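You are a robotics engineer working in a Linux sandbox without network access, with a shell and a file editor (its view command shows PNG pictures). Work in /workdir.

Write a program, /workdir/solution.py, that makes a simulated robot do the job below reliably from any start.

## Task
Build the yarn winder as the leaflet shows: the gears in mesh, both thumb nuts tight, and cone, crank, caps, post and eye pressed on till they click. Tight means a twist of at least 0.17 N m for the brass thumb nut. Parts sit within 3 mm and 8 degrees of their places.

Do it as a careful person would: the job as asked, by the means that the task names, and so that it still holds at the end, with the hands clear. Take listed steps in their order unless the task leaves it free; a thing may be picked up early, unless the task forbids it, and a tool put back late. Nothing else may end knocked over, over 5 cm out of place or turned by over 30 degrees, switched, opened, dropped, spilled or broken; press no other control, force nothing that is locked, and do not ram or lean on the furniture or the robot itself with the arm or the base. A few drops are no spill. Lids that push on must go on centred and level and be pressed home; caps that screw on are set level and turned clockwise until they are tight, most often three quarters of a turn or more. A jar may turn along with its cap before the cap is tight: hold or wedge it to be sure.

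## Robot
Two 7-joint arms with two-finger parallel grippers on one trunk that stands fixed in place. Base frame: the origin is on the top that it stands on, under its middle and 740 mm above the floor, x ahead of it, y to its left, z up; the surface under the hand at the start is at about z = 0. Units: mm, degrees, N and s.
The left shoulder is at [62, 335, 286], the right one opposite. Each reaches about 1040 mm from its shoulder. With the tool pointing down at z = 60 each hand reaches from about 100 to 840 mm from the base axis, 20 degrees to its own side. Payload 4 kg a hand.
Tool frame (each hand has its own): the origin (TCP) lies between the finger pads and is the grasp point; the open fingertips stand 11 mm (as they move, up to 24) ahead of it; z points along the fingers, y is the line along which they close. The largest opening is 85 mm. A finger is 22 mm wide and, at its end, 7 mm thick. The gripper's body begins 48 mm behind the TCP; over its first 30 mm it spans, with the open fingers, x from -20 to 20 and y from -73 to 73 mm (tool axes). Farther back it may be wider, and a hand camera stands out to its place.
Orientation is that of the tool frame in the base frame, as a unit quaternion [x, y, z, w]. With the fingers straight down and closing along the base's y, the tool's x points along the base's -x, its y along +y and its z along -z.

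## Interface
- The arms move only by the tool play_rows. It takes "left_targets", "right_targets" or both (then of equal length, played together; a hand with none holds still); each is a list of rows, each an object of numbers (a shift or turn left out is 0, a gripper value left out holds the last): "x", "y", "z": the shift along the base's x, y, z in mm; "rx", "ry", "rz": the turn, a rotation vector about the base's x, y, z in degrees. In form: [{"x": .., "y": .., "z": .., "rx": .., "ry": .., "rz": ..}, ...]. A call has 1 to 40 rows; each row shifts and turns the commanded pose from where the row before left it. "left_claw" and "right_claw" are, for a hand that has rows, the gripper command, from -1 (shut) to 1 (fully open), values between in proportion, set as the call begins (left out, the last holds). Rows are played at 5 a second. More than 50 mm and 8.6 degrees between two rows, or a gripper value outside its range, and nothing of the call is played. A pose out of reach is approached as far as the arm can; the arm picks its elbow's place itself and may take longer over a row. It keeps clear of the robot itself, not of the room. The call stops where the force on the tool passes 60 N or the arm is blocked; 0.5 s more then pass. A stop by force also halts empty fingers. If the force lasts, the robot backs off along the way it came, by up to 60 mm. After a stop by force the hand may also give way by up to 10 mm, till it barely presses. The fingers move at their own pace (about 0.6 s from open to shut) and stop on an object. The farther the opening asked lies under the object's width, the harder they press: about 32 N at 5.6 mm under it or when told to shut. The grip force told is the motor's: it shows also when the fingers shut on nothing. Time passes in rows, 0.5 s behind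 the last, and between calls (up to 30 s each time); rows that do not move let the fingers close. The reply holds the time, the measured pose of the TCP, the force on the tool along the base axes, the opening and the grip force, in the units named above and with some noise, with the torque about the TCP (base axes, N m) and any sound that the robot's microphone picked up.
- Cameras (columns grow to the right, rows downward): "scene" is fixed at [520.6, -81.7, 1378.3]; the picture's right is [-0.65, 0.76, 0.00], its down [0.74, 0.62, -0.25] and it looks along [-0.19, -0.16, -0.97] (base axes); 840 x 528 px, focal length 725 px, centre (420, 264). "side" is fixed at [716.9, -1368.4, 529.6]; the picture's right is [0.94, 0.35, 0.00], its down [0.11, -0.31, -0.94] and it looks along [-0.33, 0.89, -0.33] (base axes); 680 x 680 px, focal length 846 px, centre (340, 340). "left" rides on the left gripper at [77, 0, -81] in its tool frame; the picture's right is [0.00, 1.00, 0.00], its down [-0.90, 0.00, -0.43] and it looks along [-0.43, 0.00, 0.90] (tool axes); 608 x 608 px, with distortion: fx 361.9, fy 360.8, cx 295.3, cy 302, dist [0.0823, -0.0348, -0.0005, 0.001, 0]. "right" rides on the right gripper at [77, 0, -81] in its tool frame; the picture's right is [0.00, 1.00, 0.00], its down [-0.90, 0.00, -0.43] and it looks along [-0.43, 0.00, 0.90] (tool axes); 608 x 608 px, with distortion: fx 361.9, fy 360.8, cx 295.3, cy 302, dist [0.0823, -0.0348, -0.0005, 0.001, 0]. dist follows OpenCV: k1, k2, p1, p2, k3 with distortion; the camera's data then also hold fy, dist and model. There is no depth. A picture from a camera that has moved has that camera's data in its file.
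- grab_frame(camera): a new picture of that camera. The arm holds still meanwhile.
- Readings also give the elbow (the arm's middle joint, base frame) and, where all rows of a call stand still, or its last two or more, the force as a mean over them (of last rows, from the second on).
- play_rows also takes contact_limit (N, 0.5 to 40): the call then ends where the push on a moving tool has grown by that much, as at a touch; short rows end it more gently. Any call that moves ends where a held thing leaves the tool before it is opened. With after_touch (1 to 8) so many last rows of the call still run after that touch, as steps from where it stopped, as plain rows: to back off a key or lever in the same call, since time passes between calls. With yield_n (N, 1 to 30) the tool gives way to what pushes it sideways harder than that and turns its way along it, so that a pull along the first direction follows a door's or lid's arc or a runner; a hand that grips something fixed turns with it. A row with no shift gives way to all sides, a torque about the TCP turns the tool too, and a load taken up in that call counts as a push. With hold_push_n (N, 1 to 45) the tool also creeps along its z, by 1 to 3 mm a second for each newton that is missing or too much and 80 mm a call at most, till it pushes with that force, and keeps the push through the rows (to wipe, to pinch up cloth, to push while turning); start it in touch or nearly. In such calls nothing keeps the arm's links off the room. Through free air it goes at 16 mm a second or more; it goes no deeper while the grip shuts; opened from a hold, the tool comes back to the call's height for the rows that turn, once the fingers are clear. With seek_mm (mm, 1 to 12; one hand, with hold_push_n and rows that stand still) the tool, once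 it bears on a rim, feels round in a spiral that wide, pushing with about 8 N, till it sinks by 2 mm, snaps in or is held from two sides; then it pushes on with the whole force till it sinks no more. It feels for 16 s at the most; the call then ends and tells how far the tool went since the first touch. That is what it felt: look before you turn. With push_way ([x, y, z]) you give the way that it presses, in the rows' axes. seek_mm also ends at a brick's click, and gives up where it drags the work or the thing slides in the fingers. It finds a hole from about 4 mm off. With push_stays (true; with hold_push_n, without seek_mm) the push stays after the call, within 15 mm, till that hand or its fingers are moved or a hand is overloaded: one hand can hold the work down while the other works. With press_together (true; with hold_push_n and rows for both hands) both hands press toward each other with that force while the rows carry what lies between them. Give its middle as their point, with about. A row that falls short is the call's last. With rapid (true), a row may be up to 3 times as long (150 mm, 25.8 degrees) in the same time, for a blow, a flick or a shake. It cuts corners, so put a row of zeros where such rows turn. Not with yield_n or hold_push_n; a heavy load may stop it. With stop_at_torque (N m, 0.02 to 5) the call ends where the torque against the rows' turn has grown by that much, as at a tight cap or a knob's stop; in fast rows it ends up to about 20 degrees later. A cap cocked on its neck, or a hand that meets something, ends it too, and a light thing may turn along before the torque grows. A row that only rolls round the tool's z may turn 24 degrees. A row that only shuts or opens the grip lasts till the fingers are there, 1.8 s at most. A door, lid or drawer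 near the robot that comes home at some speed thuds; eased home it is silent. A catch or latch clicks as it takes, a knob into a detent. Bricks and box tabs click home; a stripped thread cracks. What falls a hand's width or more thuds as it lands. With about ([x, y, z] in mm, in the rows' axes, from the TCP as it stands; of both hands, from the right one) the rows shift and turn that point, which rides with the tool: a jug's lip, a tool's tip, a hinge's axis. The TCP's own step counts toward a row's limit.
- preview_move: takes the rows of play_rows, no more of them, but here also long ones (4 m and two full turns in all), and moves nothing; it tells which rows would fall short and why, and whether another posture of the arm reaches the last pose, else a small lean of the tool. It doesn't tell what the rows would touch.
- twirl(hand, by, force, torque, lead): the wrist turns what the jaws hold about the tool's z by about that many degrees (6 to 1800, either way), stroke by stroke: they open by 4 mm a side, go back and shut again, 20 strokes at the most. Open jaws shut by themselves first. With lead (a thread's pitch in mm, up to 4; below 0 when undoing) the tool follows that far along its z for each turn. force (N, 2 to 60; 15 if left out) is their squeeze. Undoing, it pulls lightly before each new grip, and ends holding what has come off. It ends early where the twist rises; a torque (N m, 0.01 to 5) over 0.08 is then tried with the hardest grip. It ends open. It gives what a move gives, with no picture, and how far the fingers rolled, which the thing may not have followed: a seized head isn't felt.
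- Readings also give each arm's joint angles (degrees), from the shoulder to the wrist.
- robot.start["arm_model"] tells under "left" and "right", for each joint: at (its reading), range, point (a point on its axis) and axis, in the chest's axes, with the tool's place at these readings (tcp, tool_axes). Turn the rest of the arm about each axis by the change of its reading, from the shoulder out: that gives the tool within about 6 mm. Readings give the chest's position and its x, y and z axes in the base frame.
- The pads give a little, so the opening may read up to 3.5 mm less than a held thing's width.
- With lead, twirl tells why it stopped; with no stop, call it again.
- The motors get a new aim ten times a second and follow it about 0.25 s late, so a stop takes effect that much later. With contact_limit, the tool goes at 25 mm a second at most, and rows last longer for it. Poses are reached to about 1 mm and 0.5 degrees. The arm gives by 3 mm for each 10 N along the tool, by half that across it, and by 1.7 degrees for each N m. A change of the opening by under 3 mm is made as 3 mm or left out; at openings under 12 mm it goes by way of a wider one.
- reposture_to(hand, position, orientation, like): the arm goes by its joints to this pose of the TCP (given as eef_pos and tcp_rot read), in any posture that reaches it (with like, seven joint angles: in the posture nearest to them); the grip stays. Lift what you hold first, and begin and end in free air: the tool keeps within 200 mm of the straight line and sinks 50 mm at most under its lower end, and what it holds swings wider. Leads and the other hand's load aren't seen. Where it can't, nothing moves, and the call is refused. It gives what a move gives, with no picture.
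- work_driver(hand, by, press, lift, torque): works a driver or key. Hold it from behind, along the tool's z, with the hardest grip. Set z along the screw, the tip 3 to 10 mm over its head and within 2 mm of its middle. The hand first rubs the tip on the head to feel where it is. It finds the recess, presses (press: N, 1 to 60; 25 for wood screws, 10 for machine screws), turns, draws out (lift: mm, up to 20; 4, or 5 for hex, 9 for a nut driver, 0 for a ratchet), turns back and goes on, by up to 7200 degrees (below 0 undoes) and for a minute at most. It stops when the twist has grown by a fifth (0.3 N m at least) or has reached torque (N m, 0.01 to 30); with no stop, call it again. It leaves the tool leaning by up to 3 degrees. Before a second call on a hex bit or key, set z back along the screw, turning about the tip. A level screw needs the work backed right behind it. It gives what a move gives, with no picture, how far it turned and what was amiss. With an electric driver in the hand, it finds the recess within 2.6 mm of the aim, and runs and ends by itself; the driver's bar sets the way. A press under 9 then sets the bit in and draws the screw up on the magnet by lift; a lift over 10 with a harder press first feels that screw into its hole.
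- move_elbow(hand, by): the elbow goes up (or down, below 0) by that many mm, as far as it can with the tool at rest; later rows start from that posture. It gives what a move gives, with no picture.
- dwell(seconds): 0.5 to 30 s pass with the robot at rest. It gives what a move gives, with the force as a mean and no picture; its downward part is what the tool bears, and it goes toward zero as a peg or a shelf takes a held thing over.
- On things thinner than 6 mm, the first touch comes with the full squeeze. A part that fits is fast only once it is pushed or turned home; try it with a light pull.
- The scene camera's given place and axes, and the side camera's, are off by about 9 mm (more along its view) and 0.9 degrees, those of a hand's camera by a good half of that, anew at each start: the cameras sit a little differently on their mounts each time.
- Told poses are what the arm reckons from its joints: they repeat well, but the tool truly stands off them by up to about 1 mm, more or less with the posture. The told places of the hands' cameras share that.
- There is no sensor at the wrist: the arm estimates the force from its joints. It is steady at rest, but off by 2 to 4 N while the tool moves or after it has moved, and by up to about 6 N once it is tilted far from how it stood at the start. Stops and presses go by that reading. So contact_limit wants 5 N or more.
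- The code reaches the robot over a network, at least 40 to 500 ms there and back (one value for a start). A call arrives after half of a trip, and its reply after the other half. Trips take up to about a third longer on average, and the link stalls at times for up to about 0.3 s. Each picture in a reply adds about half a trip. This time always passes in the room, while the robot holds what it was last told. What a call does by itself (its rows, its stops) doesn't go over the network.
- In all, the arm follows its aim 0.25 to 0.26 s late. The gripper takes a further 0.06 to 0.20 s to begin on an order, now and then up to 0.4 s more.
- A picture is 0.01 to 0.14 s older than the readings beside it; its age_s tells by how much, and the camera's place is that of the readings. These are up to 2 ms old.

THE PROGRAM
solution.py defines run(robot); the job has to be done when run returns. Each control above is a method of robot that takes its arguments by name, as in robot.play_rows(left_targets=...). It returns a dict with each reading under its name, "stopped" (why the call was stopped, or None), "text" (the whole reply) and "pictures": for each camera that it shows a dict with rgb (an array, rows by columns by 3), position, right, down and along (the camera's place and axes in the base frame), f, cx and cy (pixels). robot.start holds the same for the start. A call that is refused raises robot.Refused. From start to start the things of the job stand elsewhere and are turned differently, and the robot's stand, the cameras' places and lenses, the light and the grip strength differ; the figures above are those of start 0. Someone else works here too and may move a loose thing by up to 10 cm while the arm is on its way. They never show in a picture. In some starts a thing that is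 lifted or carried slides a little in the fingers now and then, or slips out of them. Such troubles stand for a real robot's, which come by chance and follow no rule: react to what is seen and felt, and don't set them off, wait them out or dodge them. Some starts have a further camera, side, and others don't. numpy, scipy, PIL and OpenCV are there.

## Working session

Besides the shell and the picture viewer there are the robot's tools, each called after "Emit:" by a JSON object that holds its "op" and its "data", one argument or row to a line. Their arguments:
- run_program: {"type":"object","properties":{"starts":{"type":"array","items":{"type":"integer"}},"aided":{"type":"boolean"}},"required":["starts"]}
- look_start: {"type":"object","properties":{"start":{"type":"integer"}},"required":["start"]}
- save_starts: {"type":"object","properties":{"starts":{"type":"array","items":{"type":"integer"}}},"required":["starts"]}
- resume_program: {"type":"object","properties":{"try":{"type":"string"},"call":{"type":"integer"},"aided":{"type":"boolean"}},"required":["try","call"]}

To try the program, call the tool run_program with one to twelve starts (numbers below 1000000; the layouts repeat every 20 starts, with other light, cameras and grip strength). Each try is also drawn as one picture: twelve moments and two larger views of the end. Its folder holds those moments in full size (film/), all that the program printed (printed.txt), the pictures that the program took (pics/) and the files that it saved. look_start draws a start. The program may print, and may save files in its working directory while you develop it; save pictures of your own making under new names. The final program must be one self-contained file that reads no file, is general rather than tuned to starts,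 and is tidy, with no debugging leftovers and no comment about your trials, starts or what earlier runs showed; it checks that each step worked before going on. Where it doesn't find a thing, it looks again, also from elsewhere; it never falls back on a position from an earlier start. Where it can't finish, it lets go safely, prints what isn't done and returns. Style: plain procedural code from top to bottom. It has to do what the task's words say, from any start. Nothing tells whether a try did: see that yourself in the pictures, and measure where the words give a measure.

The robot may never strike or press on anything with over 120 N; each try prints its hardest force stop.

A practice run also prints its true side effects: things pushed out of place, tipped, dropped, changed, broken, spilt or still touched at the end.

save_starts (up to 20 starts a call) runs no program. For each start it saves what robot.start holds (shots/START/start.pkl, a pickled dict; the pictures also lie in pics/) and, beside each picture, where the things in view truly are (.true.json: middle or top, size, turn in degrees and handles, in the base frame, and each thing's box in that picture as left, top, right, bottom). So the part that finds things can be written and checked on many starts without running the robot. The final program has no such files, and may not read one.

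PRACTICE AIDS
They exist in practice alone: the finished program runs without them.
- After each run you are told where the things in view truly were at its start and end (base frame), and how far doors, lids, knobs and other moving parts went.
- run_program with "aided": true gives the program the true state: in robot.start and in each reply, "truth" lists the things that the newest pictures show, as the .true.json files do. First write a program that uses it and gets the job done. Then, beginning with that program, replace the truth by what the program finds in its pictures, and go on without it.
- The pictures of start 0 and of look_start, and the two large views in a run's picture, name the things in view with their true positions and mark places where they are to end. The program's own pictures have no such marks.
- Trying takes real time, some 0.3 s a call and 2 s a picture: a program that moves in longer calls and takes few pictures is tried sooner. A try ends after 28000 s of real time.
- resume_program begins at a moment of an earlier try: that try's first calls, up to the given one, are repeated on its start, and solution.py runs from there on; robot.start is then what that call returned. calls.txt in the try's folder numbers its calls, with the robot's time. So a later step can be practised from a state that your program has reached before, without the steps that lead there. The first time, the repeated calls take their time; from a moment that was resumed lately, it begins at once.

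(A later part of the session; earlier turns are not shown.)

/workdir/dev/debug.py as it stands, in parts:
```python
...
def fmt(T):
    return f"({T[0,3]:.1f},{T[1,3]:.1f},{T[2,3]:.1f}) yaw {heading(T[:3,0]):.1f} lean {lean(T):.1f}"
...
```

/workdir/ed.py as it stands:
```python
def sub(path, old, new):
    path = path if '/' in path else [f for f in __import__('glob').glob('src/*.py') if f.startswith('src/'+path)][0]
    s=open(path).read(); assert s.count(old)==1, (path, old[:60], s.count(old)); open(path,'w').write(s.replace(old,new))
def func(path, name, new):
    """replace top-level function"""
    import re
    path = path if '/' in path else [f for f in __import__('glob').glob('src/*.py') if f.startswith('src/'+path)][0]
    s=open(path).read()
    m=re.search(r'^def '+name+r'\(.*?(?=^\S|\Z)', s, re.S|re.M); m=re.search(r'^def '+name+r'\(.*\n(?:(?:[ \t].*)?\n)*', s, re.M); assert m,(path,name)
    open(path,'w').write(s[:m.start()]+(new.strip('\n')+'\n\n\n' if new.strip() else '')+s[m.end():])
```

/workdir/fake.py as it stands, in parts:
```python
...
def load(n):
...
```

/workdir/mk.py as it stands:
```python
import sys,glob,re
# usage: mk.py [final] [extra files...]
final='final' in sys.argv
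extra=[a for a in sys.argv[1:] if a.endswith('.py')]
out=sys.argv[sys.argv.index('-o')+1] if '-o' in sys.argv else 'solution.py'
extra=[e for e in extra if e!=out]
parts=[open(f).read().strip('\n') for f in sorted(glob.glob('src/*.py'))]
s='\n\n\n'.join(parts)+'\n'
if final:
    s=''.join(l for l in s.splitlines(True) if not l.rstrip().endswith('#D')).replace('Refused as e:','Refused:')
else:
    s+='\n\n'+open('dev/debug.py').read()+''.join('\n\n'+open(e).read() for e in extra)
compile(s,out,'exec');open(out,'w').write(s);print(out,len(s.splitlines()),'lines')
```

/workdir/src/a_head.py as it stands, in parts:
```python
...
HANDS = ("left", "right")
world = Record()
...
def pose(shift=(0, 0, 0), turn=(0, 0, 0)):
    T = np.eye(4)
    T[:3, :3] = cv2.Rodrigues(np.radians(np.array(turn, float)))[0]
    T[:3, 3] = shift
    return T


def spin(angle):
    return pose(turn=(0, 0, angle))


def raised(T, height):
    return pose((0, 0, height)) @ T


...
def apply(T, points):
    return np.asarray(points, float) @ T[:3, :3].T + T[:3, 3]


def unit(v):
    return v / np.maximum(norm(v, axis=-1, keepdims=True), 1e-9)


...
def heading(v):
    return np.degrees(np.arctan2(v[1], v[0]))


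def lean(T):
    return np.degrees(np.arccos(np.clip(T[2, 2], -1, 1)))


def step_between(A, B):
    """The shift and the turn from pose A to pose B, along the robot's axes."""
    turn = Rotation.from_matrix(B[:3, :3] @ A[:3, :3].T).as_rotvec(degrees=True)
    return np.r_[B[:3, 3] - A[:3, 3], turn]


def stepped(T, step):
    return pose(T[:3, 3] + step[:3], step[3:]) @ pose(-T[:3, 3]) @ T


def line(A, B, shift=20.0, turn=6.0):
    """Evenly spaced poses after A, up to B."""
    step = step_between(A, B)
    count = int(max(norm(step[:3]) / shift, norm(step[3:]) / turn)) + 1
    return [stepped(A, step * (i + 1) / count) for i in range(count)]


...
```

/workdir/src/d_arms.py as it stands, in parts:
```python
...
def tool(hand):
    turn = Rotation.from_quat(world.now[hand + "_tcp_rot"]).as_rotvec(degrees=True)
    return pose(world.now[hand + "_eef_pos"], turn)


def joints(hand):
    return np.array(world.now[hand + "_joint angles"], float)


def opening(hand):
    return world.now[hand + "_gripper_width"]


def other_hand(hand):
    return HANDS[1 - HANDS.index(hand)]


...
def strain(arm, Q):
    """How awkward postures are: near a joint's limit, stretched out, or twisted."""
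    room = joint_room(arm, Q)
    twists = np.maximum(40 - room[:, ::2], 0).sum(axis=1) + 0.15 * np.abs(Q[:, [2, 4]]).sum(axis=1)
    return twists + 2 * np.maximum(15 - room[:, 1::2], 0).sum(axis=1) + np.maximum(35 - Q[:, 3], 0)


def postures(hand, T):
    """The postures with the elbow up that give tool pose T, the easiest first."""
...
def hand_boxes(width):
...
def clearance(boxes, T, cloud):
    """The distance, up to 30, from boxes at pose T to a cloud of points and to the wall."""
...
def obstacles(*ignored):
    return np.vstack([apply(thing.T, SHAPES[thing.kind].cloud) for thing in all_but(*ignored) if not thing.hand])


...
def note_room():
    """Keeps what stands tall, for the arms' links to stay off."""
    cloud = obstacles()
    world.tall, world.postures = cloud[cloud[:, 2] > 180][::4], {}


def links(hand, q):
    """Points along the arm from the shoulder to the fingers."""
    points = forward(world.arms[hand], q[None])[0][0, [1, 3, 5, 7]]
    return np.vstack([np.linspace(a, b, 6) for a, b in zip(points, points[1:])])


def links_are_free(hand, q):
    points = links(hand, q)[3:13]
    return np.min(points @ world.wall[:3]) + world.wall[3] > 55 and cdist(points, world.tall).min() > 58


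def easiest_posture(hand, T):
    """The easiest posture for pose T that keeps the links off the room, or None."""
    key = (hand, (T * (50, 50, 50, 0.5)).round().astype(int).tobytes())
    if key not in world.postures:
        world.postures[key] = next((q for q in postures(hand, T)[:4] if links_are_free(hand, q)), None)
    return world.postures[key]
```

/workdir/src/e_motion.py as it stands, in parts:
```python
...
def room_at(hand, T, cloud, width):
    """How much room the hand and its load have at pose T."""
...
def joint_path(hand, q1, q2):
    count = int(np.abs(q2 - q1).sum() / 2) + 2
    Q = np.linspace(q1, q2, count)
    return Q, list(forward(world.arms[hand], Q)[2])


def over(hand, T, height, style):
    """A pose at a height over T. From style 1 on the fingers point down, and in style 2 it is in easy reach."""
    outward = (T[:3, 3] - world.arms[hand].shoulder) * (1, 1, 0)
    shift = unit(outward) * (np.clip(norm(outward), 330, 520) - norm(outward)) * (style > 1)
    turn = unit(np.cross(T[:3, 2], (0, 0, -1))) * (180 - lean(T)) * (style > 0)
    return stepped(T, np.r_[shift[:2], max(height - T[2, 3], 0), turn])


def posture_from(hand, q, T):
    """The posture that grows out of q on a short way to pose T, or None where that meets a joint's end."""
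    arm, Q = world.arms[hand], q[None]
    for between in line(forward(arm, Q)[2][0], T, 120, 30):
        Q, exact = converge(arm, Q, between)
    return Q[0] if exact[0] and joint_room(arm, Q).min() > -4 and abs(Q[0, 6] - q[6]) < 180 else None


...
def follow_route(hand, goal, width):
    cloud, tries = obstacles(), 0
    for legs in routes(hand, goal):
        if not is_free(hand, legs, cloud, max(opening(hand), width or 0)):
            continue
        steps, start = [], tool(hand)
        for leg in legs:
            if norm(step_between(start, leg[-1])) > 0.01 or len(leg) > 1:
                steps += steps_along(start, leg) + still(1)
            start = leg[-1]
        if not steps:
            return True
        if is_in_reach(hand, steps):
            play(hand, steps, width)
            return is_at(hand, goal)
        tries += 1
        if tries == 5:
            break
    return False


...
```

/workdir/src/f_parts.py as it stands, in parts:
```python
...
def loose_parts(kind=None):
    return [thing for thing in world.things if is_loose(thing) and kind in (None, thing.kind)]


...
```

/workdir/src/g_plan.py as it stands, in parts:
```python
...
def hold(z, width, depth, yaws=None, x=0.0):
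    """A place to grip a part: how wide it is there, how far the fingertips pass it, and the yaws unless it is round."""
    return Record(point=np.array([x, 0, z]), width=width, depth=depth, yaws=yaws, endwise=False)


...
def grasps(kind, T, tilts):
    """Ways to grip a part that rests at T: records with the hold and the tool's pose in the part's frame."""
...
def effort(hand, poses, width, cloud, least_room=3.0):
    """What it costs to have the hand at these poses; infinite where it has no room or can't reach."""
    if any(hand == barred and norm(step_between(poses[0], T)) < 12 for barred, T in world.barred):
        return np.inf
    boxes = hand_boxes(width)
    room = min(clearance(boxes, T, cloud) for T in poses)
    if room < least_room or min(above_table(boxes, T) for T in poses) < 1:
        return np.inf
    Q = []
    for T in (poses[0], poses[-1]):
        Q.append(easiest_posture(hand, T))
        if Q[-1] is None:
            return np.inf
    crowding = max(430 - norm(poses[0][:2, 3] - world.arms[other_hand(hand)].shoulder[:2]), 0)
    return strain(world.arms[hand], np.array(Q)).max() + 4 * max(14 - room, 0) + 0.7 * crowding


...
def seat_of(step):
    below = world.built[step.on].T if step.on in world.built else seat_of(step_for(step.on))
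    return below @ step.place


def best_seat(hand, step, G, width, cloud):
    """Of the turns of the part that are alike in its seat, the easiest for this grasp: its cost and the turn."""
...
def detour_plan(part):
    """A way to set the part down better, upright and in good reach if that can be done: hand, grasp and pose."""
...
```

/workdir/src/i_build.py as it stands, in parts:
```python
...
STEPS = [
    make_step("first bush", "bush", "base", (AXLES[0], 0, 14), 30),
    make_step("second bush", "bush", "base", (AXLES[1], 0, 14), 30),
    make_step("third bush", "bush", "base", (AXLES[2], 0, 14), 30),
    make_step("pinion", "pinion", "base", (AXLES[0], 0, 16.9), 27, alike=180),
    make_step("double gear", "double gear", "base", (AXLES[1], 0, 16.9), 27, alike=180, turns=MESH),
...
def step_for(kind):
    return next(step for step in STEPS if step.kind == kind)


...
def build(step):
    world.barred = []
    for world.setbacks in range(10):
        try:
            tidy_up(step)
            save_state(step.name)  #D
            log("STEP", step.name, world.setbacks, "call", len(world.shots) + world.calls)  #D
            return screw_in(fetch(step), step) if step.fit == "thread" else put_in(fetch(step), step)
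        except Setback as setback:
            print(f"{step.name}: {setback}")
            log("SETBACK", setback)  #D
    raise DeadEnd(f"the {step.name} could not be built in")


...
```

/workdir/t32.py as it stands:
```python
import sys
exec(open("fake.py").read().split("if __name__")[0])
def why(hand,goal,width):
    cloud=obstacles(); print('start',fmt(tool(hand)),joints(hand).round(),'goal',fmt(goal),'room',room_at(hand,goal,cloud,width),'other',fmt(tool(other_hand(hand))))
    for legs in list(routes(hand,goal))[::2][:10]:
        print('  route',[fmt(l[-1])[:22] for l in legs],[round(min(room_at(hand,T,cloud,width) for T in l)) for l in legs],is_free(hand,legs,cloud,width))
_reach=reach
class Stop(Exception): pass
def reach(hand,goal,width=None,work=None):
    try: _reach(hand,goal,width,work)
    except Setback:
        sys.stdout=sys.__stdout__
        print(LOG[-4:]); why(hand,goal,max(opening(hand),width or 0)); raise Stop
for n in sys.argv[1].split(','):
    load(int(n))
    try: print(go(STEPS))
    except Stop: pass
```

```bash
cd /workdir && python3 - <<'EOF'
from ed import *
func('e_','over','''
def over(hand, T, height, style):
    """A pose at a height over T. From style 1 on the fingers point down; styles 2 and 3 draw the hand in."""
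    outward = (T[:3, 3] - world.arms[hand].shoulder) * (1, 1, 0)
    shift = unit(outward) * (np.clip(norm(outward), 320, 520 if style < 3 else 330) - norm(outward)) * (style > 1)
    turn = unit(np.cross(T[:3, 2], (0, 0, -1))) * (180 - lean(T)) * (style > 0)
    return stepped(T, np.r_[shift[:2], max(height - T[2, 3], 0), turn])
''')
func('e_','is_free','')
func('e_','routes','''
def is_free(hand, poses, cloud, width):
    """Whether a path keeps its distance from all things; near its ends it may be as close as they are."""
    ends = [(T, room_at(hand, T, cloud, width)) for T in (poses[0], poses[-1])]
    for T in poses[2::2]:
        needed = min([18] + [room - 2 + 0.1 * norm(T[:2, 3] - end[:2, 3]) for end, room in ends])
        if room_at(hand, T, cloud, width) < needed:
            return False
    return True


def headroom(T, width):
    """How close the hand comes to what stands tall on its way straight up from pose T."""
    return min(clearance(hand_boxes(width), raised(T, height), world.tall) for height in (60, 120, 190, 260))


def in_the_open(hand, T, cloud, width):
    """Pose T, or where something overhangs it, a pose beside it from which the way up is free."""
    if headroom(T, width) < 24:
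        for distance, way in itertools.product((30, 70, 130, 200), range(0, 360, 45)):
            aside = pose(apply(spin(way), (distance, 0, distance / 4))) @ T
            if (headroom(aside, width) >= 24 and room_at(hand, aside, cloud, width) >= 12 and len(postures(hand, aside))
                    and is_free(hand, [T] + line(T, aside, 10), cloud, width)):
                return aside
    return T


def arms_apart(hand, q):
    return cdist(links(hand, q)[2:], links(other_hand(hand), joints(other_hand(hand)))).min()


def routes(hand, goal, cloud, width):
    """Yields ways to the goal as lists of legs: out, up, across with the joints turning evenly, down and in."""
    start, arm, tried = tool(hand), world.arms[hand], []
    step = step_between(start, goal)
    if norm(step[:3]) < 200 and norm(step[3:]) < 50:
        yield [line(start, goal, 10, 2)]
    outside = [in_the_open(hand, T, cloud, width) for T in (start, goal)]
    heights = [max(T[2, 3] for T in outside)]
    heights += [z for z in (110, 150, 200, 250, 310, 380) if z > heights[0] + 15]
    for styles, height in itertools.product(((0, 0), (1, 1), (2, 2), (3, 2), (2, 3)), heights):
        ends = np.array([over(hand, T, height, style) for T, style in zip(outside, styles)])
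        if any(np.abs(ends - earlier).max() < 0.05 for earlier in tried):
            continue
        tried.append(ends)
        first, last = posture_from(hand, joints(hand), ends[0]), postures(hand, ends[1])
        if first is None or not len(last):
            continue
        for q in last[np.argsort(strain(arm, last) + 0.3 * np.abs(last - first).sum(axis=1))][:2]:
            Q, across = joint_path(hand, first, q)
            final = posture_from(hand, q, goal)
            if final is None:
                continue
            gap = min(130, arms_apart(hand, joints(hand)) - 10, arms_apart(hand, final) - 10)
            if all(links_are_free(hand, between) and arms_apart(hand, between) > gap for between in Q[::10]):
                across = [raised(T, max(height - T[2, 3], 0)) for T in across[1:-1]] + [ends[1]]
                yield [line(start, outside[0], 10, 2), line(outside[0], ends[0], 10, 2), across,
                       line(ends[1], outside[1], 10, 2), line(outside[1], goal, 10, 2)]
''')
sub('e_','''    cloud, tries = obstacles(), 0
    for legs in routes(hand, goal):
        if not is_free(hand, legs, cloud, max(opening(hand), width or 0)):
            continue
''','''    cloud, widest, tries = obstacles(), max(opening(hand), width or 0), 0
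    for legs in routes(hand, goal, cloud, widest):
        if not is_free(hand, [tool(hand)] + [T for leg in legs for T in leg], cloud, widest):
            continue
''')
sub('e_','if tries == 5:','if tries == 8:')
sub('d_','cloud[cloud[:, 2] > 180][::4]','cloud[cloud[:, 2] > 85][::3]')
sub('g_','''    return strain(world.arms[hand], np.array(Q)).max() + 4 * max(14 - room, 0) + 0.7 * crowding''',
'''    tightness = 4 * max(14 - room, 0) + 3 * max(24 - headroom(poses[-1], width), 0)
    return strain(world.arms[hand], np.array(Q)).max() + tightness + 0.7 * crowding''')
sub('i_','for world.setbacks in range(10):','for world.setbacks in range(16):')
EOF
python3 mk.py; sed -i 's/routes(hand,goal))/routes(hand,goal,cloud,width))/; s/is_free(hand,legs,cloud,width)/is_free(hand,[tool(hand)]+sum(legs,[]),cloud,width)/' t32.py
cat > t33.py <<'EOF'
import sys
exec(open("fake.py").read().split("if __name__")[0])
import cProfile,pstats
load(7)
for s in STEPS[:14]:
    p=loose_parts(s.kind)[0]; p.T=seat_of(s); world.built[s.name]=p
st=step_for('crank'); part=loose_parts('crank')[0]; cloud=obstacles(part)
for g in grasps('crank',pose((300,-100,0)),[0]):
    for hand in HANDS:
        T=seat_of(st)@g.G
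        print(hand,g.hold.point,round(heading(g.G[:3,0])),best_seat(hand,st,g.G,g.hold.width,cloud),[round(clearance(hand_boxes(g.hold.width+8),raised(T,h),cloud),1) for h in (0,20,40,70)],postures(hand,T)[:1].round(),easiest_posture(hand,T) is not None)
pr=cProfile.Profile(); pr.enable(); r=detour_plan(part); pr.disable(); print(r[0],r[1].tilt,fmt(r[2])); pstats.Stats(pr).sort_stats('cumtime').print_stats(14)
EOF
OMP_NUM_THREADS=1 python3 t33.py | cut -c1-200 | grep -v "^$"
```

```text
solution.py 1978 lines
left [-3  0  7] 180 (inf, 0) [np.float64(8.1), np.float64(18.8), np.float64(30.0), np.float64(30.0)] [] False
right [-3  0  7] 180 (np.float64(24.889173381973368), np.int64(0)) [np.float64(8.1), np.float64(18.8), np.float64(30.0), np.float64(30.0)] [[ -3.  34.  -2. 102.   1.  43. 135.]] True
left [-3  0  7] 0 (inf, 0) [np.float64(8.1), np.float64(18.8), np.float64(30.0), np.float64(30.0)] [] False
right [-3  0  7] 0 (np.float64(24.24004167406093), np.int64(0)) [np.float64(8.1), np.float64(18.8), np.float64(30.0), np.float64(30.0)] [[ -3.  34.  -2. 102.   1.  43. -45.]] True
left [34  0 31] 180 (inf, 0) [np.float64(23.9), np.float64(30.0), np.float64(30.0), np.float64(30.0)] [] False
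right [34  0 31] 180 (np.float64(4.249863065652818), np.int64(0)) [np.float64(23.9), np.float64(30.0), np.float64(30.0), np.float64(30.0)] [[ -6.  35.  -2.  96.   1.  50. 139.]] True
left [34  0 31] -165 (inf, 0) [np.float64(22.1), np.float64(30.0), np.float64(30.0), np.float64(30.0)] [] False
right [34  0 31] -165 (np.float64(10.134771124420254), np.int64(0)) [np.float64(22.1), np.float64(30.0), np.float64(30.0), np.float64(30.0)] [[-24.  39. -32.  95.  24.  53. 134.]] True
left [34  0 31] -150 (inf, 0) [np.float64(19.9), np.float64(30.0), np.float64(30.0), np.float64(30.0)] [] False
right [34  0 31] -150 (np.float64(16.689315961897037), np.int64(0)) [np.float64(19.9), np.float64(30.0), np.float64(30.0), np.float64(30.0)] [[-37.  48. -57.  94.  45.  63. 132.]] True
left [34  0 31] -135 (inf, 0) [np.float64(19.3), np.float64(30.0), np.float64(30.0), np.float64(30.0)] [] False
right [34  0 31] -135 (np.float64(22.407770684316212), np.int64(0)) [np.float64(19.3), np.float64(30.0), np.float64(30.0), np.float64(30.0)] [[  30.   45.   58.   97.  -43.   63. -138.]] True
left [34  0 31] -120 (inf, 0) [np.float64(19.0), np.float64(30.0), np.float64(30.0), np.float64(30.0)] [] False
right [34  0 31] -120 (np.float64(14.977365656260098), np.int64(0)) [np.float64(19.0), np.float64(30.0), np.float64(30.0), np.float64(30.0)] [[  16.   37.   32.   96.  -24.   53. -139.]] True
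left [34  0 31] -105 (inf, 0) [np.float64(19.6), np.float64(30.0), np.float64(30.0), np.float64(30.0)] [] False
right [34  0 31] -105 (np.float64(8.410926051925527), np.int64(0)) [np.float64(19.6), np.float64(30.0), np.float64(30.0), np.float64(30.0)] [[  16.   37.   32.   96.  -24.   53. -124.]] True
left [34  0 31] -90 (inf, 0) [np.float64(20.9), np.float64(30.0), np.float64(30.0), np.float64(30.0)] [] False
right [34  0 31] -90 (np.float64(0.44149824276164223), np.int64(0)) [np.float64(20.9), np.float64(30.0), np.float64(30.0), np.float64(30.0)] [[  -6.   35.   -2.   96.    1.   50. -131.]] True
left [34  0 31] -75 (inf, 0) [np.float64(19.6), np.float64(30.0), np.float64(30.0), np.float64(30.0)] [] False
right [34  0 31] -75 (np.float64(0.44139322341035975), np.int64(0)) [np.float64(19.6), np.float64(30.0), np.float64(30.0), np.float64(30.0)] [[  -6.   35.   -2.   96.    1.   50. -116.]] True
left [34  0 31] -60 (inf, 0) [np.float64(19.2), np.float64(30.0), np.float64(30.0), np.float64(30.0)] [] False
right [34  0 31] -60 (np.float64(0.44126406729392326), np.int64(0)) [np.float64(19.2), np.float64(30.0), np.float64(30.0), np.float64(30.0)] [[  -6.   35.   -2.   96.    1.   50. -101.]] True
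left [34  0 31] -45 (inf, 0) [np.float64(19.2), np.float64(30.0), np.float64(30.0), np.float64(30.0)] [] False
right [34  0 31] -45 (np.float64(0.44111949500114916), np.int64(0)) [np.float64(19.2), np.float64(30.0), np.float64(30.0), np.float64(30.0)] [[ -6.  35.  -2.  96.   1.  50. -86.]] True
left [34  0 31] -30 (inf, 0) [np.float64(19.9), np.float64(30.0), np.float64(30.0), np.float64(30.0)] [] False
right [34  0 31] -30 (np.float64(0.44096929986090316), np.int64(0)) [np.float64(19.9), np.float64(30.0), np.float64(30.0), np.float64(30.0)] [[ -6.  35.  -2.  96.   1.  50. -71.]] True
left [34  0 31] -15 (inf, 0) [np.float64(22.1), np.float64(30.0), np.float64(30.0), np.float64(30.0)] [] False
right [34  0 31] -15 (np.float64(0.44082369636475677), np.int64(0)) [np.float64(22.1), np.float64(30.0), np.float64(30.0), np.float64(30.0)] [[ -6.  35.  -2.  96.   1.  50. -56.]] True
left [34  0 31] 0 (inf, 0) [np.float64(23.9), np.float64(30.0), np.float64(30.0), np.float64(30.0)] [] False
right [34  0 31] 0 (np.float64(0.44069262971149925), np.int64(0)) [np.float64(23.9), np.float64(30.0), np.float64(30.0), np.float64(30.0)] [[ -6.  35.  -2.  96.   1.  50. -41.]] True
left [34  0 31] 15 (inf, 0) [np.float64(22.1), np.float64(30.0), np.float64(30.0), np.float64(30.0)] [] False
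right [34  0 31] 15 (np.float64(0.4405850920126511), np.int64(0)) [np.float64(22.1), np.float64(30.0), np.float64(30.0), np.float64(30.0)] [[ -6.  35.  -2.  96.   1.  50. -26.]] True
left [34  0 31] 30 (inf, 0) [np.float64(19.9), np.float64(30.0), np.float64(30.0), np.float64(30.0)] [] False
right [34  0 31] 30 (np.float64(0.44050849337860426), np.int64(0)) [np.float64(19.9), np.float64(30.0), np.float64(30.0), np.float64(30.0)] [[ -6.  35.  -2.  96.   1.  50. -11.]] True
left [34  0 31] 45 (inf, 0) [np.float64(19.3), np.float64(30.0), np.float64(30.0), np.float64(30.0)] [] False
right [34  0 31] 45 (np.float64(0.4404681350649895), np.int64(0)) [np.float64(19.3), np.float64(30.0), np.float64(30.0), np.float64(30.0)] [[-6. 35. -2. 96.  1. 50.  4.]] True
left [34  0 31] 60 (inf, 0) [np.float64(19.0), np.float64(30.0), np.float64(30.0), np.float64(30.0)] [] False
right [34  0 31] 60 (np.float64(0.44046682644488866), np.int64(0)) [np.float64(19.0), np.float64(30.0), np.float64(30.0), np.float64(30.0)] [[-6. 35. -2. 95.  1. 50. 19.]] True
left [34  0 31] 75 (inf, 0) [np.float64(19.6), np.float64(30.0), np.float64(30.0), np.float64(30.0)] [] False
right [34  0 31] 75 (np.float64(0.4405046777405673), np.int64(0)) [np.float64(19.6), np.float64(30.0), np.float64(30.0), np.float64(30.0)] [[-6. 35. -2. 95.  1. 50. 34.]] True
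left [34  0 31] 90 (inf, 0) [np.float64(20.9), np.float64(30.0), np.float64(30.0), np.float64(30.0)] [] False
right [34  0 31] 90 (np.float64(0.4405790868769003), np.int64(0)) [np.float64(20.9), np.float64(30.0), np.float64(30.0), np.float64(30.0)] [[-6. 35. -2. 95.  1. 50. 49.]] True
left [34  0 31] 105 (inf, 0) [np.float64(19.6), np.float64(30.0), np.float64(30.0), np.float64(30.0)] [] False
right [34  0 31] 105 (np.float64(0.4406849228603931), np.int64(0)) [np.float64(19.6), np.float64(30.0), np.float64(30.0), np.float64(30.0)] [[-6. 35. -2. 95.  1. 50. 64.]] True
left [34  0 31] 120 (inf, 0) [np.float64(19.2), np.float64(30.0), np.float64(30.0), np.float64(30.0)] [] False
right [34  0 31] 120 (np.float64(0.44081489156317133), np.int64(0)) [np.float64(19.2), np.float64(30.0), np.float64(30.0), np.float64(30.0)] [[-6. 35. -2. 95.  1. 50. 79.]] True
left [34  0 31] 135 (inf, 0) [np.float64(19.2), np.float64(30.0), np.float64(30.0), np.float64(30.0)] [] False
right [34  0 31] 135 (np.float64(0.4409600546646317), np.int64(0)) [np.float64(19.2), np.float64(30.0), np.float64(30.0), np.float64(30.0)] [[-6. 35. -2. 95.  1. 50. 94.]] True
left [34  0 31] 150 (inf, 0) [np.float64(19.9), np.float64(30.0), np.float64(30.0), np.float64(30.0)] [] False
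right [34  0 31] 150 (np.float64(0.4411104605292223), np.int64(0)) [np.float64(19.9), np.float64(30.0), np.float64(30.0), np.float64(30.0)] [[ -6.  35.  -2.  95.   1.  50. 109.]] True
left [34  0 31] 165 (inf, 0) [np.float64(22.1), np.float64(30.0), np.float64(30.0), np.float64(30.0)] [] False
right [34  0 31] 165 (np.float64(0.4412558382018275), np.int64(0)) [np.float64(22.1), np.float64(30.0), np.float64(30.0), np.float64(30.0)] [[ -6.  35.  -2.  96.   1.  50. 124.]] True
right 60 (257.8,-32.2,12.7) yaw -117.6 lean 90.0
         685299 function calls (684731 primitive calls) in 1.382 seconds
   Ordered by: cumulative time
   List reduced from 186 to 14 due to restriction <14>
   ncalls  tottime  percall  cumtime  percall filename:lineno(function)
        1    0.000    0.000    1.382    1.382 <string>:1460(detour_plan)
       82    0.002    0.000    1.268    0.015 <string>:1364(effort_on_table)
       72    0.002    0.000    1.055    0.015 <string>:1346(effort)
        1    0.001    0.001    0.977    0.977 <string>:1449(ways_to_take)
  875/307    0.002    0.000    0.617    0.002 {built-in method builtins.min}
       89    0.002    0.000    0.561    0.006 <string>:605(easiest_posture)
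       89    0.010    0.000    0.499    0.006 <string>:501(postures)
       62    0.051    0.001    0.427    0.007 <string>:473(converge)
      568    0.308    0.001    0.416    0.001 <string>:565(clearance)
        2    0.000    0.000    0.393    0.197 <string>:1436(places_to_set_down)
      360    0.003    0.000    0.329    0.001 <string>:1351(<genexpr>)
      368    0.097    0.000    0.296    0.001 <string>:456(forward)
      374    0.003    0.000    0.238    0.001 <string>:542(hand_boxes)
     5984    0.033    0.000    0.226    0.000 <string>:529(box)
```

```bash
cd /workdir && ls && wc -l src/*.py && ls runs | tail -10
```

```text
cal3.pkl
cal3b.pkl
crop.py
dev
ed.py
fake.py
mk.py
mo.py
mont.py
off.py
pics
pr.sh
rs.py
runs
shots
sm.py
solution.py
src
st.py
start0
t1.py
t10.py
t11.py
t12.py
t13.py
t14.py
t15.py
t16.py
t17.py
t18.py
t19.py
t2.py
t20.py
t21.py
t22.py
t23.py
t24.py
t3.py
t30.py
t31.py
t32.py
t33.py
t4.py
t5.py
t6.py
t7.py
t8.py
t9.py
v
   88 src/a_head.py
  137 src/b_shapes.py
  192 src/c_vision.py
  187 src/d_arms.py
  244 src/e_motion.py
  149 src/f_find.py
  275 src/f_parts.py
  203 src/g_plan.py
  118 src/h_handle.py
  324 src/i_build.py
 1917 total
021_start7
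021_start8
021_start9
022_start3
023_start3
024_start3
025_start0
025_start1
025_start2
025_start7
```

```bash
cd /workdir && cat src/a_head.py src/g_plan.py
```

```text
"""Builds the yarn winder of the leaflet with two arms and their hand cameras.

Lengths are in mm and angles in degrees. A pose is a 4 x 4 matrix in the robot's frame.
The frame of a part has its origin in the middle of its underside and z up, as it is built in.
The frame of the winder's base has x from the post to the crank and y toward the leaflet.
"""
import itertools
from types import SimpleNamespace as Record

import cv2
import numpy as np
from numpy.linalg import inv, norm
from scipy.spatial.distance import cdist
from scipy.spatial.transform import Rotation

HANDS = ("left", "right")
world = Record()


class Setback(Exception):
    """Something did not go as planned; the step is looked at anew."""


class DeadEnd(Exception):
    """The job can't be finished."""


# ---------------------------------------------------------------- geometry

def pose(shift=(0, 0, 0), turn=(0, 0, 0)):
    T = np.eye(4)
    T[:3, :3] = cv2.Rodrigues(np.radians(np.array(turn, float)))[0]
    T[:3, 3] = shift
    return T


def spin(angle):
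    return pose(turn=(0, 0, angle))


def raised(T, height):
    return pose((0, 0, height)) @ T


def backed(T, distance):
    return T @ pose((0, 0, -distance))


def apply(T, points):
    return np.asarray(points, float) @ T[:3, :3].T + T[:3, 3]


def unit(v):
    return v / np.maximum(norm(v, axis=-1, keepdims=True), 1e-9)


def wrap(angle, period=360):
    return (angle + period / 2) % period - period / 2


def heading(v):
    return np.degrees(np.arctan2(v[1], v[0]))


def lean(T):
    return np.degrees(np.arccos(np.clip(T[2, 2], -1, 1)))


def step_between(A, B):
    """The shift and the turn from pose A to pose B, along the robot's axes."""
    turn = Rotation.from_matrix(B[:3, :3] @ A[:3, :3].T).as_rotvec(degrees=True)
    return np.r_[B[:3, 3] - A[:3, 3], turn]


def stepped(T, step):
    return pose(T[:3, 3] + step[:3], step[3:]) @ pose(-T[:3, 3]) @ T


def line(A, B, shift=20.0, turn=6.0):
    """Evenly spaced poses after A, up to B."""
    step = step_between(A, B)
    count = int(max(norm(step[:3]) / shift, norm(step[3:]) / turn)) + 1
    return [stepped(A, step * (i + 1) / count) for i in range(count)]


def pointing(point, yaw, tilt=0):
    """A tool pose with the fingers down. At a tilt below zero the camera is on the upper side."""
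    return pose(point) @ spin(yaw) @ pose(turn=(0, 180 - tilt, 0))
# ---------------------------------------------------------------- choosing hands and grasps

def hold(z, width, depth, yaws=None, x=0.0):
    """A place to grip a part: how wide it is there, how far the fingertips pass it, and the yaws unless it is round."""
    return Record(point=np.array([x, 0, z]), width=width, depth=depth, yaws=yaws, endwise=False)


def endwise(length, depth, x=0.0):
    """A grip on top and bottom of a part that lies on its side."""
    return Record(point=np.array([x, 0, length / 2]), width=length, depth=depth, yaws=(90, -90), endwise=True)


HOLDS = {
    "bush": [hold(15, 12.6, 7)],
    "pinion": [hold(44, 20, 9)],
    "double gear": [hold(29, 20, 6)],
    "drive gear": [hold(44, 20, 9)],
    "spacer": [hold(22, 16, 8)],
    "bridge": [hold(4, 32, 7, (0, 180))],
    "nut": [hold(9, 25, 6)],
    "platter": [hold(19, 23.8, 6)],
    "cone": [hold(50, 33.5, 8), hold(59, 32, 8), endwise(77.7, 8)],
    "green cap": [hold(7, 27.9, 5)],
    "crank": [hold(7, 27, 5.5, (0, 180), x=-3), hold(31, 7.7, 7, x=CRANK_PIN), endwise(13, 6, x=5)],
    "grip": [hold(13, 19.8, 7)],
    "end cap": [hold(6, 16, 4)],
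    "post": [hold(79, 13.8, 9, (0, 90, 180, 270))],
    "eye": [hold(8, 15.8, 6, (90, 270)), hold(22.2, 18.9, 6, (0, 180)), endwise(31.6, 5)],
}
GAP = 14


def grasps(kind, T, tilts):
    """Ways to grip a part that rests at T: records with the hold and the tool's pose in the part's frame."""
    result = []
    for rank, place in enumerate(HOLDS[kind]):
        level = heading(T[2, :2])
        yaws = place.yaws or (range(0, 360, 15) if abs(T[2, 2]) > 0.97 else (level, level + 180))
        boxes, tip = hand_boxes(place.width), fingertip(place.width)
        for yaw, tilt in itertools.product(yaws, tilts):
            aim = pointing(place.point, yaw, tilt)
            if place.endwise:
                aim, tilt = pose(place.point) @ spin(level + tilt) @ pose(turn=(yaw, 0, 0)), 90
            if abs((T @ aim)[2, 1]) > 0.2 or lean(T @ aim) < 117:
                continue
            side = 5 * np.sign((T @ aim)[2, 0]) * (lean(T @ aim) < 170)
            for shift, depth in ((0, place.depth), (0, 0.75 * place.depth), (side, 5), (side, 3)):
                G = aim @ pose((shift, 0, depth - tip))
                if above_table(boxes, T @ G) > 1.3:
                    result.append(Record(hold=place, G=G, tilt=tilt, cost=30 * rank + 3 * (place.depth - depth)))
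                    break
    return result


def stand_off(kind, grasp):
    """How far back from a grasp the fingers are clear of the part, and the camera sees it well."""
    return max(55, 20 + fingertip(grasp.hold.width) - apply(inv(grasp.G), SHAPES[kind].corners)[:, 2].min())


def effort(hand, poses, width, cloud, least_room=3.0):
    """What it costs to have the hand at these poses; infinite where it has no room or can't reach."""
    if any(hand == barred and norm(step_between(poses[0], T)) < 12 for barred, T in world.barred):
        return np.inf
    boxes = hand_boxes(width)
    room = min(clearance(boxes, T, cloud) for T in poses)
    if room < least_room or min(above_table(boxes, T) for T in poses) < 1:
        return np.inf
    Q = []
    for T in (poses[0], poses[-1]):
        Q.append(easiest_posture(hand, T))
        if Q[-1] is None:
            return np.inf
    crowding = max(430 - norm(poses[0][:2, 3] - world.arms[other_hand(hand)].shoulder[:2]), 0)
    tightness = 4 * max(14 - room, 0) + 3 * max(24 - headroom(poses[-1], width), 0)
    return strain(world.arms[hand], np.array(Q)).max() + tightness + 0.7 * crowding


def effort_on_table(hand, kind, T, grasp, cloud):
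    """The cost of taking up, or setting down, a part at T."""
    own = apply(T, SHAPES[kind].cloud)
    poses = [backed(T @ grasp.G, stand_off(kind, grasp) * share) for share in (0, 0.3, 0.6, 1)]
    if min(clearance(hand_boxes(grasp.hold.width + gap), poses[0], own) for gap in (4, GAP)) < 0.8:
        return np.inf
    return grasp.cost + effort(hand, poses, grasp.hold.width + GAP, cloud)


def seat_of(step):
    below = world.built[step.on].T if step.on in world.built else seat_of(step_for(step.on))
    return below @ step.place


def best_seat(hand, step, G, width, cloud):
    """Of the turns of the part that are alike in its seat, the easiest for this grasp: its cost and the turn."""
    seat = seat_of(step)
    turns = np.arange(0, 360, step.alike)
    if step.alike < 90:
        across = heading(world.base.T[:3, 0]) - heading((seat @ G)[:3, 1]) + 90
        turns = across + turns + (0 if step.fit != "thread" else step.sweep / 2)
    if step.fit == "thread":
        turns = turns[[0, len(turns) // 2]]
    best = (np.inf, 0)
    for turn in turns:
        T = seat @ spin(turn) @ G
        cost = effort(hand, [raised(T, height) for height in (0, 20, 40, 70)], width + 8, cloud, 1.5)
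        if step.sweep and cost < np.inf:
            swept = T @ spin(step.sweep)
            cost = max(cost, effort(hand, [swept], width + 8, cloud, 1.5))
            if cost < np.inf and abs(easiest_posture(hand, swept)[6] - easiest_posture(hand, T)[6]) > 150:
                continue
        best = min(best, (cost, turn))
    return best


def direct_plan(step, part, T, seat_costs):
    """The easiest way to take the part from T straight to its seat: cost, hand and grasp."""
    best = (np.inf, None, None)
    if lean(T) > 10:
        return best
    cloud = obstacles(part)
    for hand, grasp in itertools.product(HANDS, grasps(part.kind, T, [0])):
        if abs(grasp.hold.point[0]) > 10:
            continue
        key = (hand, grasp.cost, round(heading(grasp.G[:3, 1])) % 360 * (step.alike >= 90))
        if key not in seat_costs:
            seat_costs[key] = best_seat(hand, step, grasp.G, grasp.hold.width, cloud)[0]
        cost = seat_costs[key] + 25 * (hand != world.last_hand)
        if cost < best[0]:
            cost += effort_on_table(hand, part.kind, T, grasp, cloud)
            best = (cost, hand, grasp) if cost < best[0] else best
    return best


def free_spots(part, hand):
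    """Empty places on the mat, those first that are roomy and handy."""
    grid = np.array([(x, y, 0) for x in range(-350, 351, 25) for y in range(-260, 111, 25) if not -185 < y < -115])
    spots = apply(world.room, grid)
    cloud = obstacles(part)[::3]
    room = np.array([norm(cloud[:, :2] - spot[:2], axis=1).min() for spot in spots])
    room -= norm(SHAPES[part.kind].corners[:, :2], axis=1).max()
    reach = np.array([np.abs(norm(spots[:, :2] - world.arms[h].shoulder[:2], axis=1) - 470) for h in HANDS])
    cost = (np.maximum(reach[HANDS.index(hand)] - 90, 0) + 0.4 * np.maximum(reach - 150, 0).sum(axis=0)
            + 3 * np.maximum(70 - room, 0) + 0.15 * norm(grid, axis=1) + 40 * (grid[:, 1] < -150))
    chosen = []
    for i in np.argsort(cost):
        if room[i] > 22 and len(chosen) < 14 and all(norm(spots[i] - spot) > 55 for spot in chosen):
            chosen.append(spots[i])
    return chosen


def places_to_set_down(part, hand, grasp, attitude):
    """Yields poses where this hand can set the part down in an attitude, the easiest turns at each spot first."""
    cloud = obstacles(part)
    for spot in free_spots(part, hand):
        options = [pose(spot) @ spin(yaw) @ attitude for yaw in range(0, 360, 20)]
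        costs = [effort_on_table(hand, part.kind, T, grasp, cloud) for T in options]
        yield from (options[i] for i in np.argsort(costs)[:2] if costs[i] < np.inf)


def attitude_of(T):
    return pose((0, 0, T[2, 3])) @ pose(-T[:3, 3]) @ T


def ways_to_take(part, cloud):
    """All grasps on a loose part that have room and are in reach, as cost, hand and grasp, the easiest first."""
    ways = []
    for hand, grasp in itertools.product(HANDS, grasps(part.kind, part.T, range(-180, 180, 15))):
        slant = 180 - lean(part.T @ grasp.G)
        cost = effort_on_table(hand, part.kind, part.T, grasp, cloud) + 0.02 * (slant ** 2 + min(abs(grasp.tilt), 90) ** 2)
        if cost < np.inf:
            ways.append((cost, hand, grasp))
    return sorted(ways, key=lambda way: way[0])


def detour_plan(part):
    """A way to set the part down better, upright and in good reach if that can be done: hand, grasp and pose."""
    ways, seat_costs, second_best = ways_to_take(part, obstacles(part)), {}, None
    upright = {}
    for _, hand, grasp in ways:
        if above_table(hand_boxes(grasp.hold.width), grasp.G) > 1.3:
            upright.setdefault((hand, grasp.tilt), grasp)
    for (hand, _), grasp in list(upright.items())[:8]:
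        for T in itertools.islice(places_to_set_down(part, hand, grasp, np.eye(4)), 16):
            if direct_plan(step_for(part.kind), part, T, seat_costs)[0] < np.inf:
                return hand, grasp, T
            second_best = second_best or (hand, grasp, T)
    if second_best:
        return second_best
    for _, hand, grasp in ways[:12]:
        side = grasp.G[:3, 2] * (-1, -1, 0) + 1e-3 * grasp.G[:3, 0]
        attitude = lying(part.kind, heading(side)) if lean(part.T) > 150 else attitude_of(part.T)
        for T in places_to_set_down(part, hand, grasp, attitude):
            return hand, grasp, T
    return None


def parts_in_the_way(part):
    """The loose parts near one that has no room for a grasp, those first whose going alone would help."""
    near = [other for other in all_but(part, *world.built.values())
            if other.kind in HOLDS and norm(other.T[:2, 3] - part.T[:2, 3]) < 200]
    near.sort(key=lambda other: norm(other.T[:2, 3] - part.T[:2, 3]))
    if not ways_to_take(part, obstacles(part, *near)):
        return []
    return sorted(near, key=lambda other: not ways_to_take(part, obstacles(part, other)))
```

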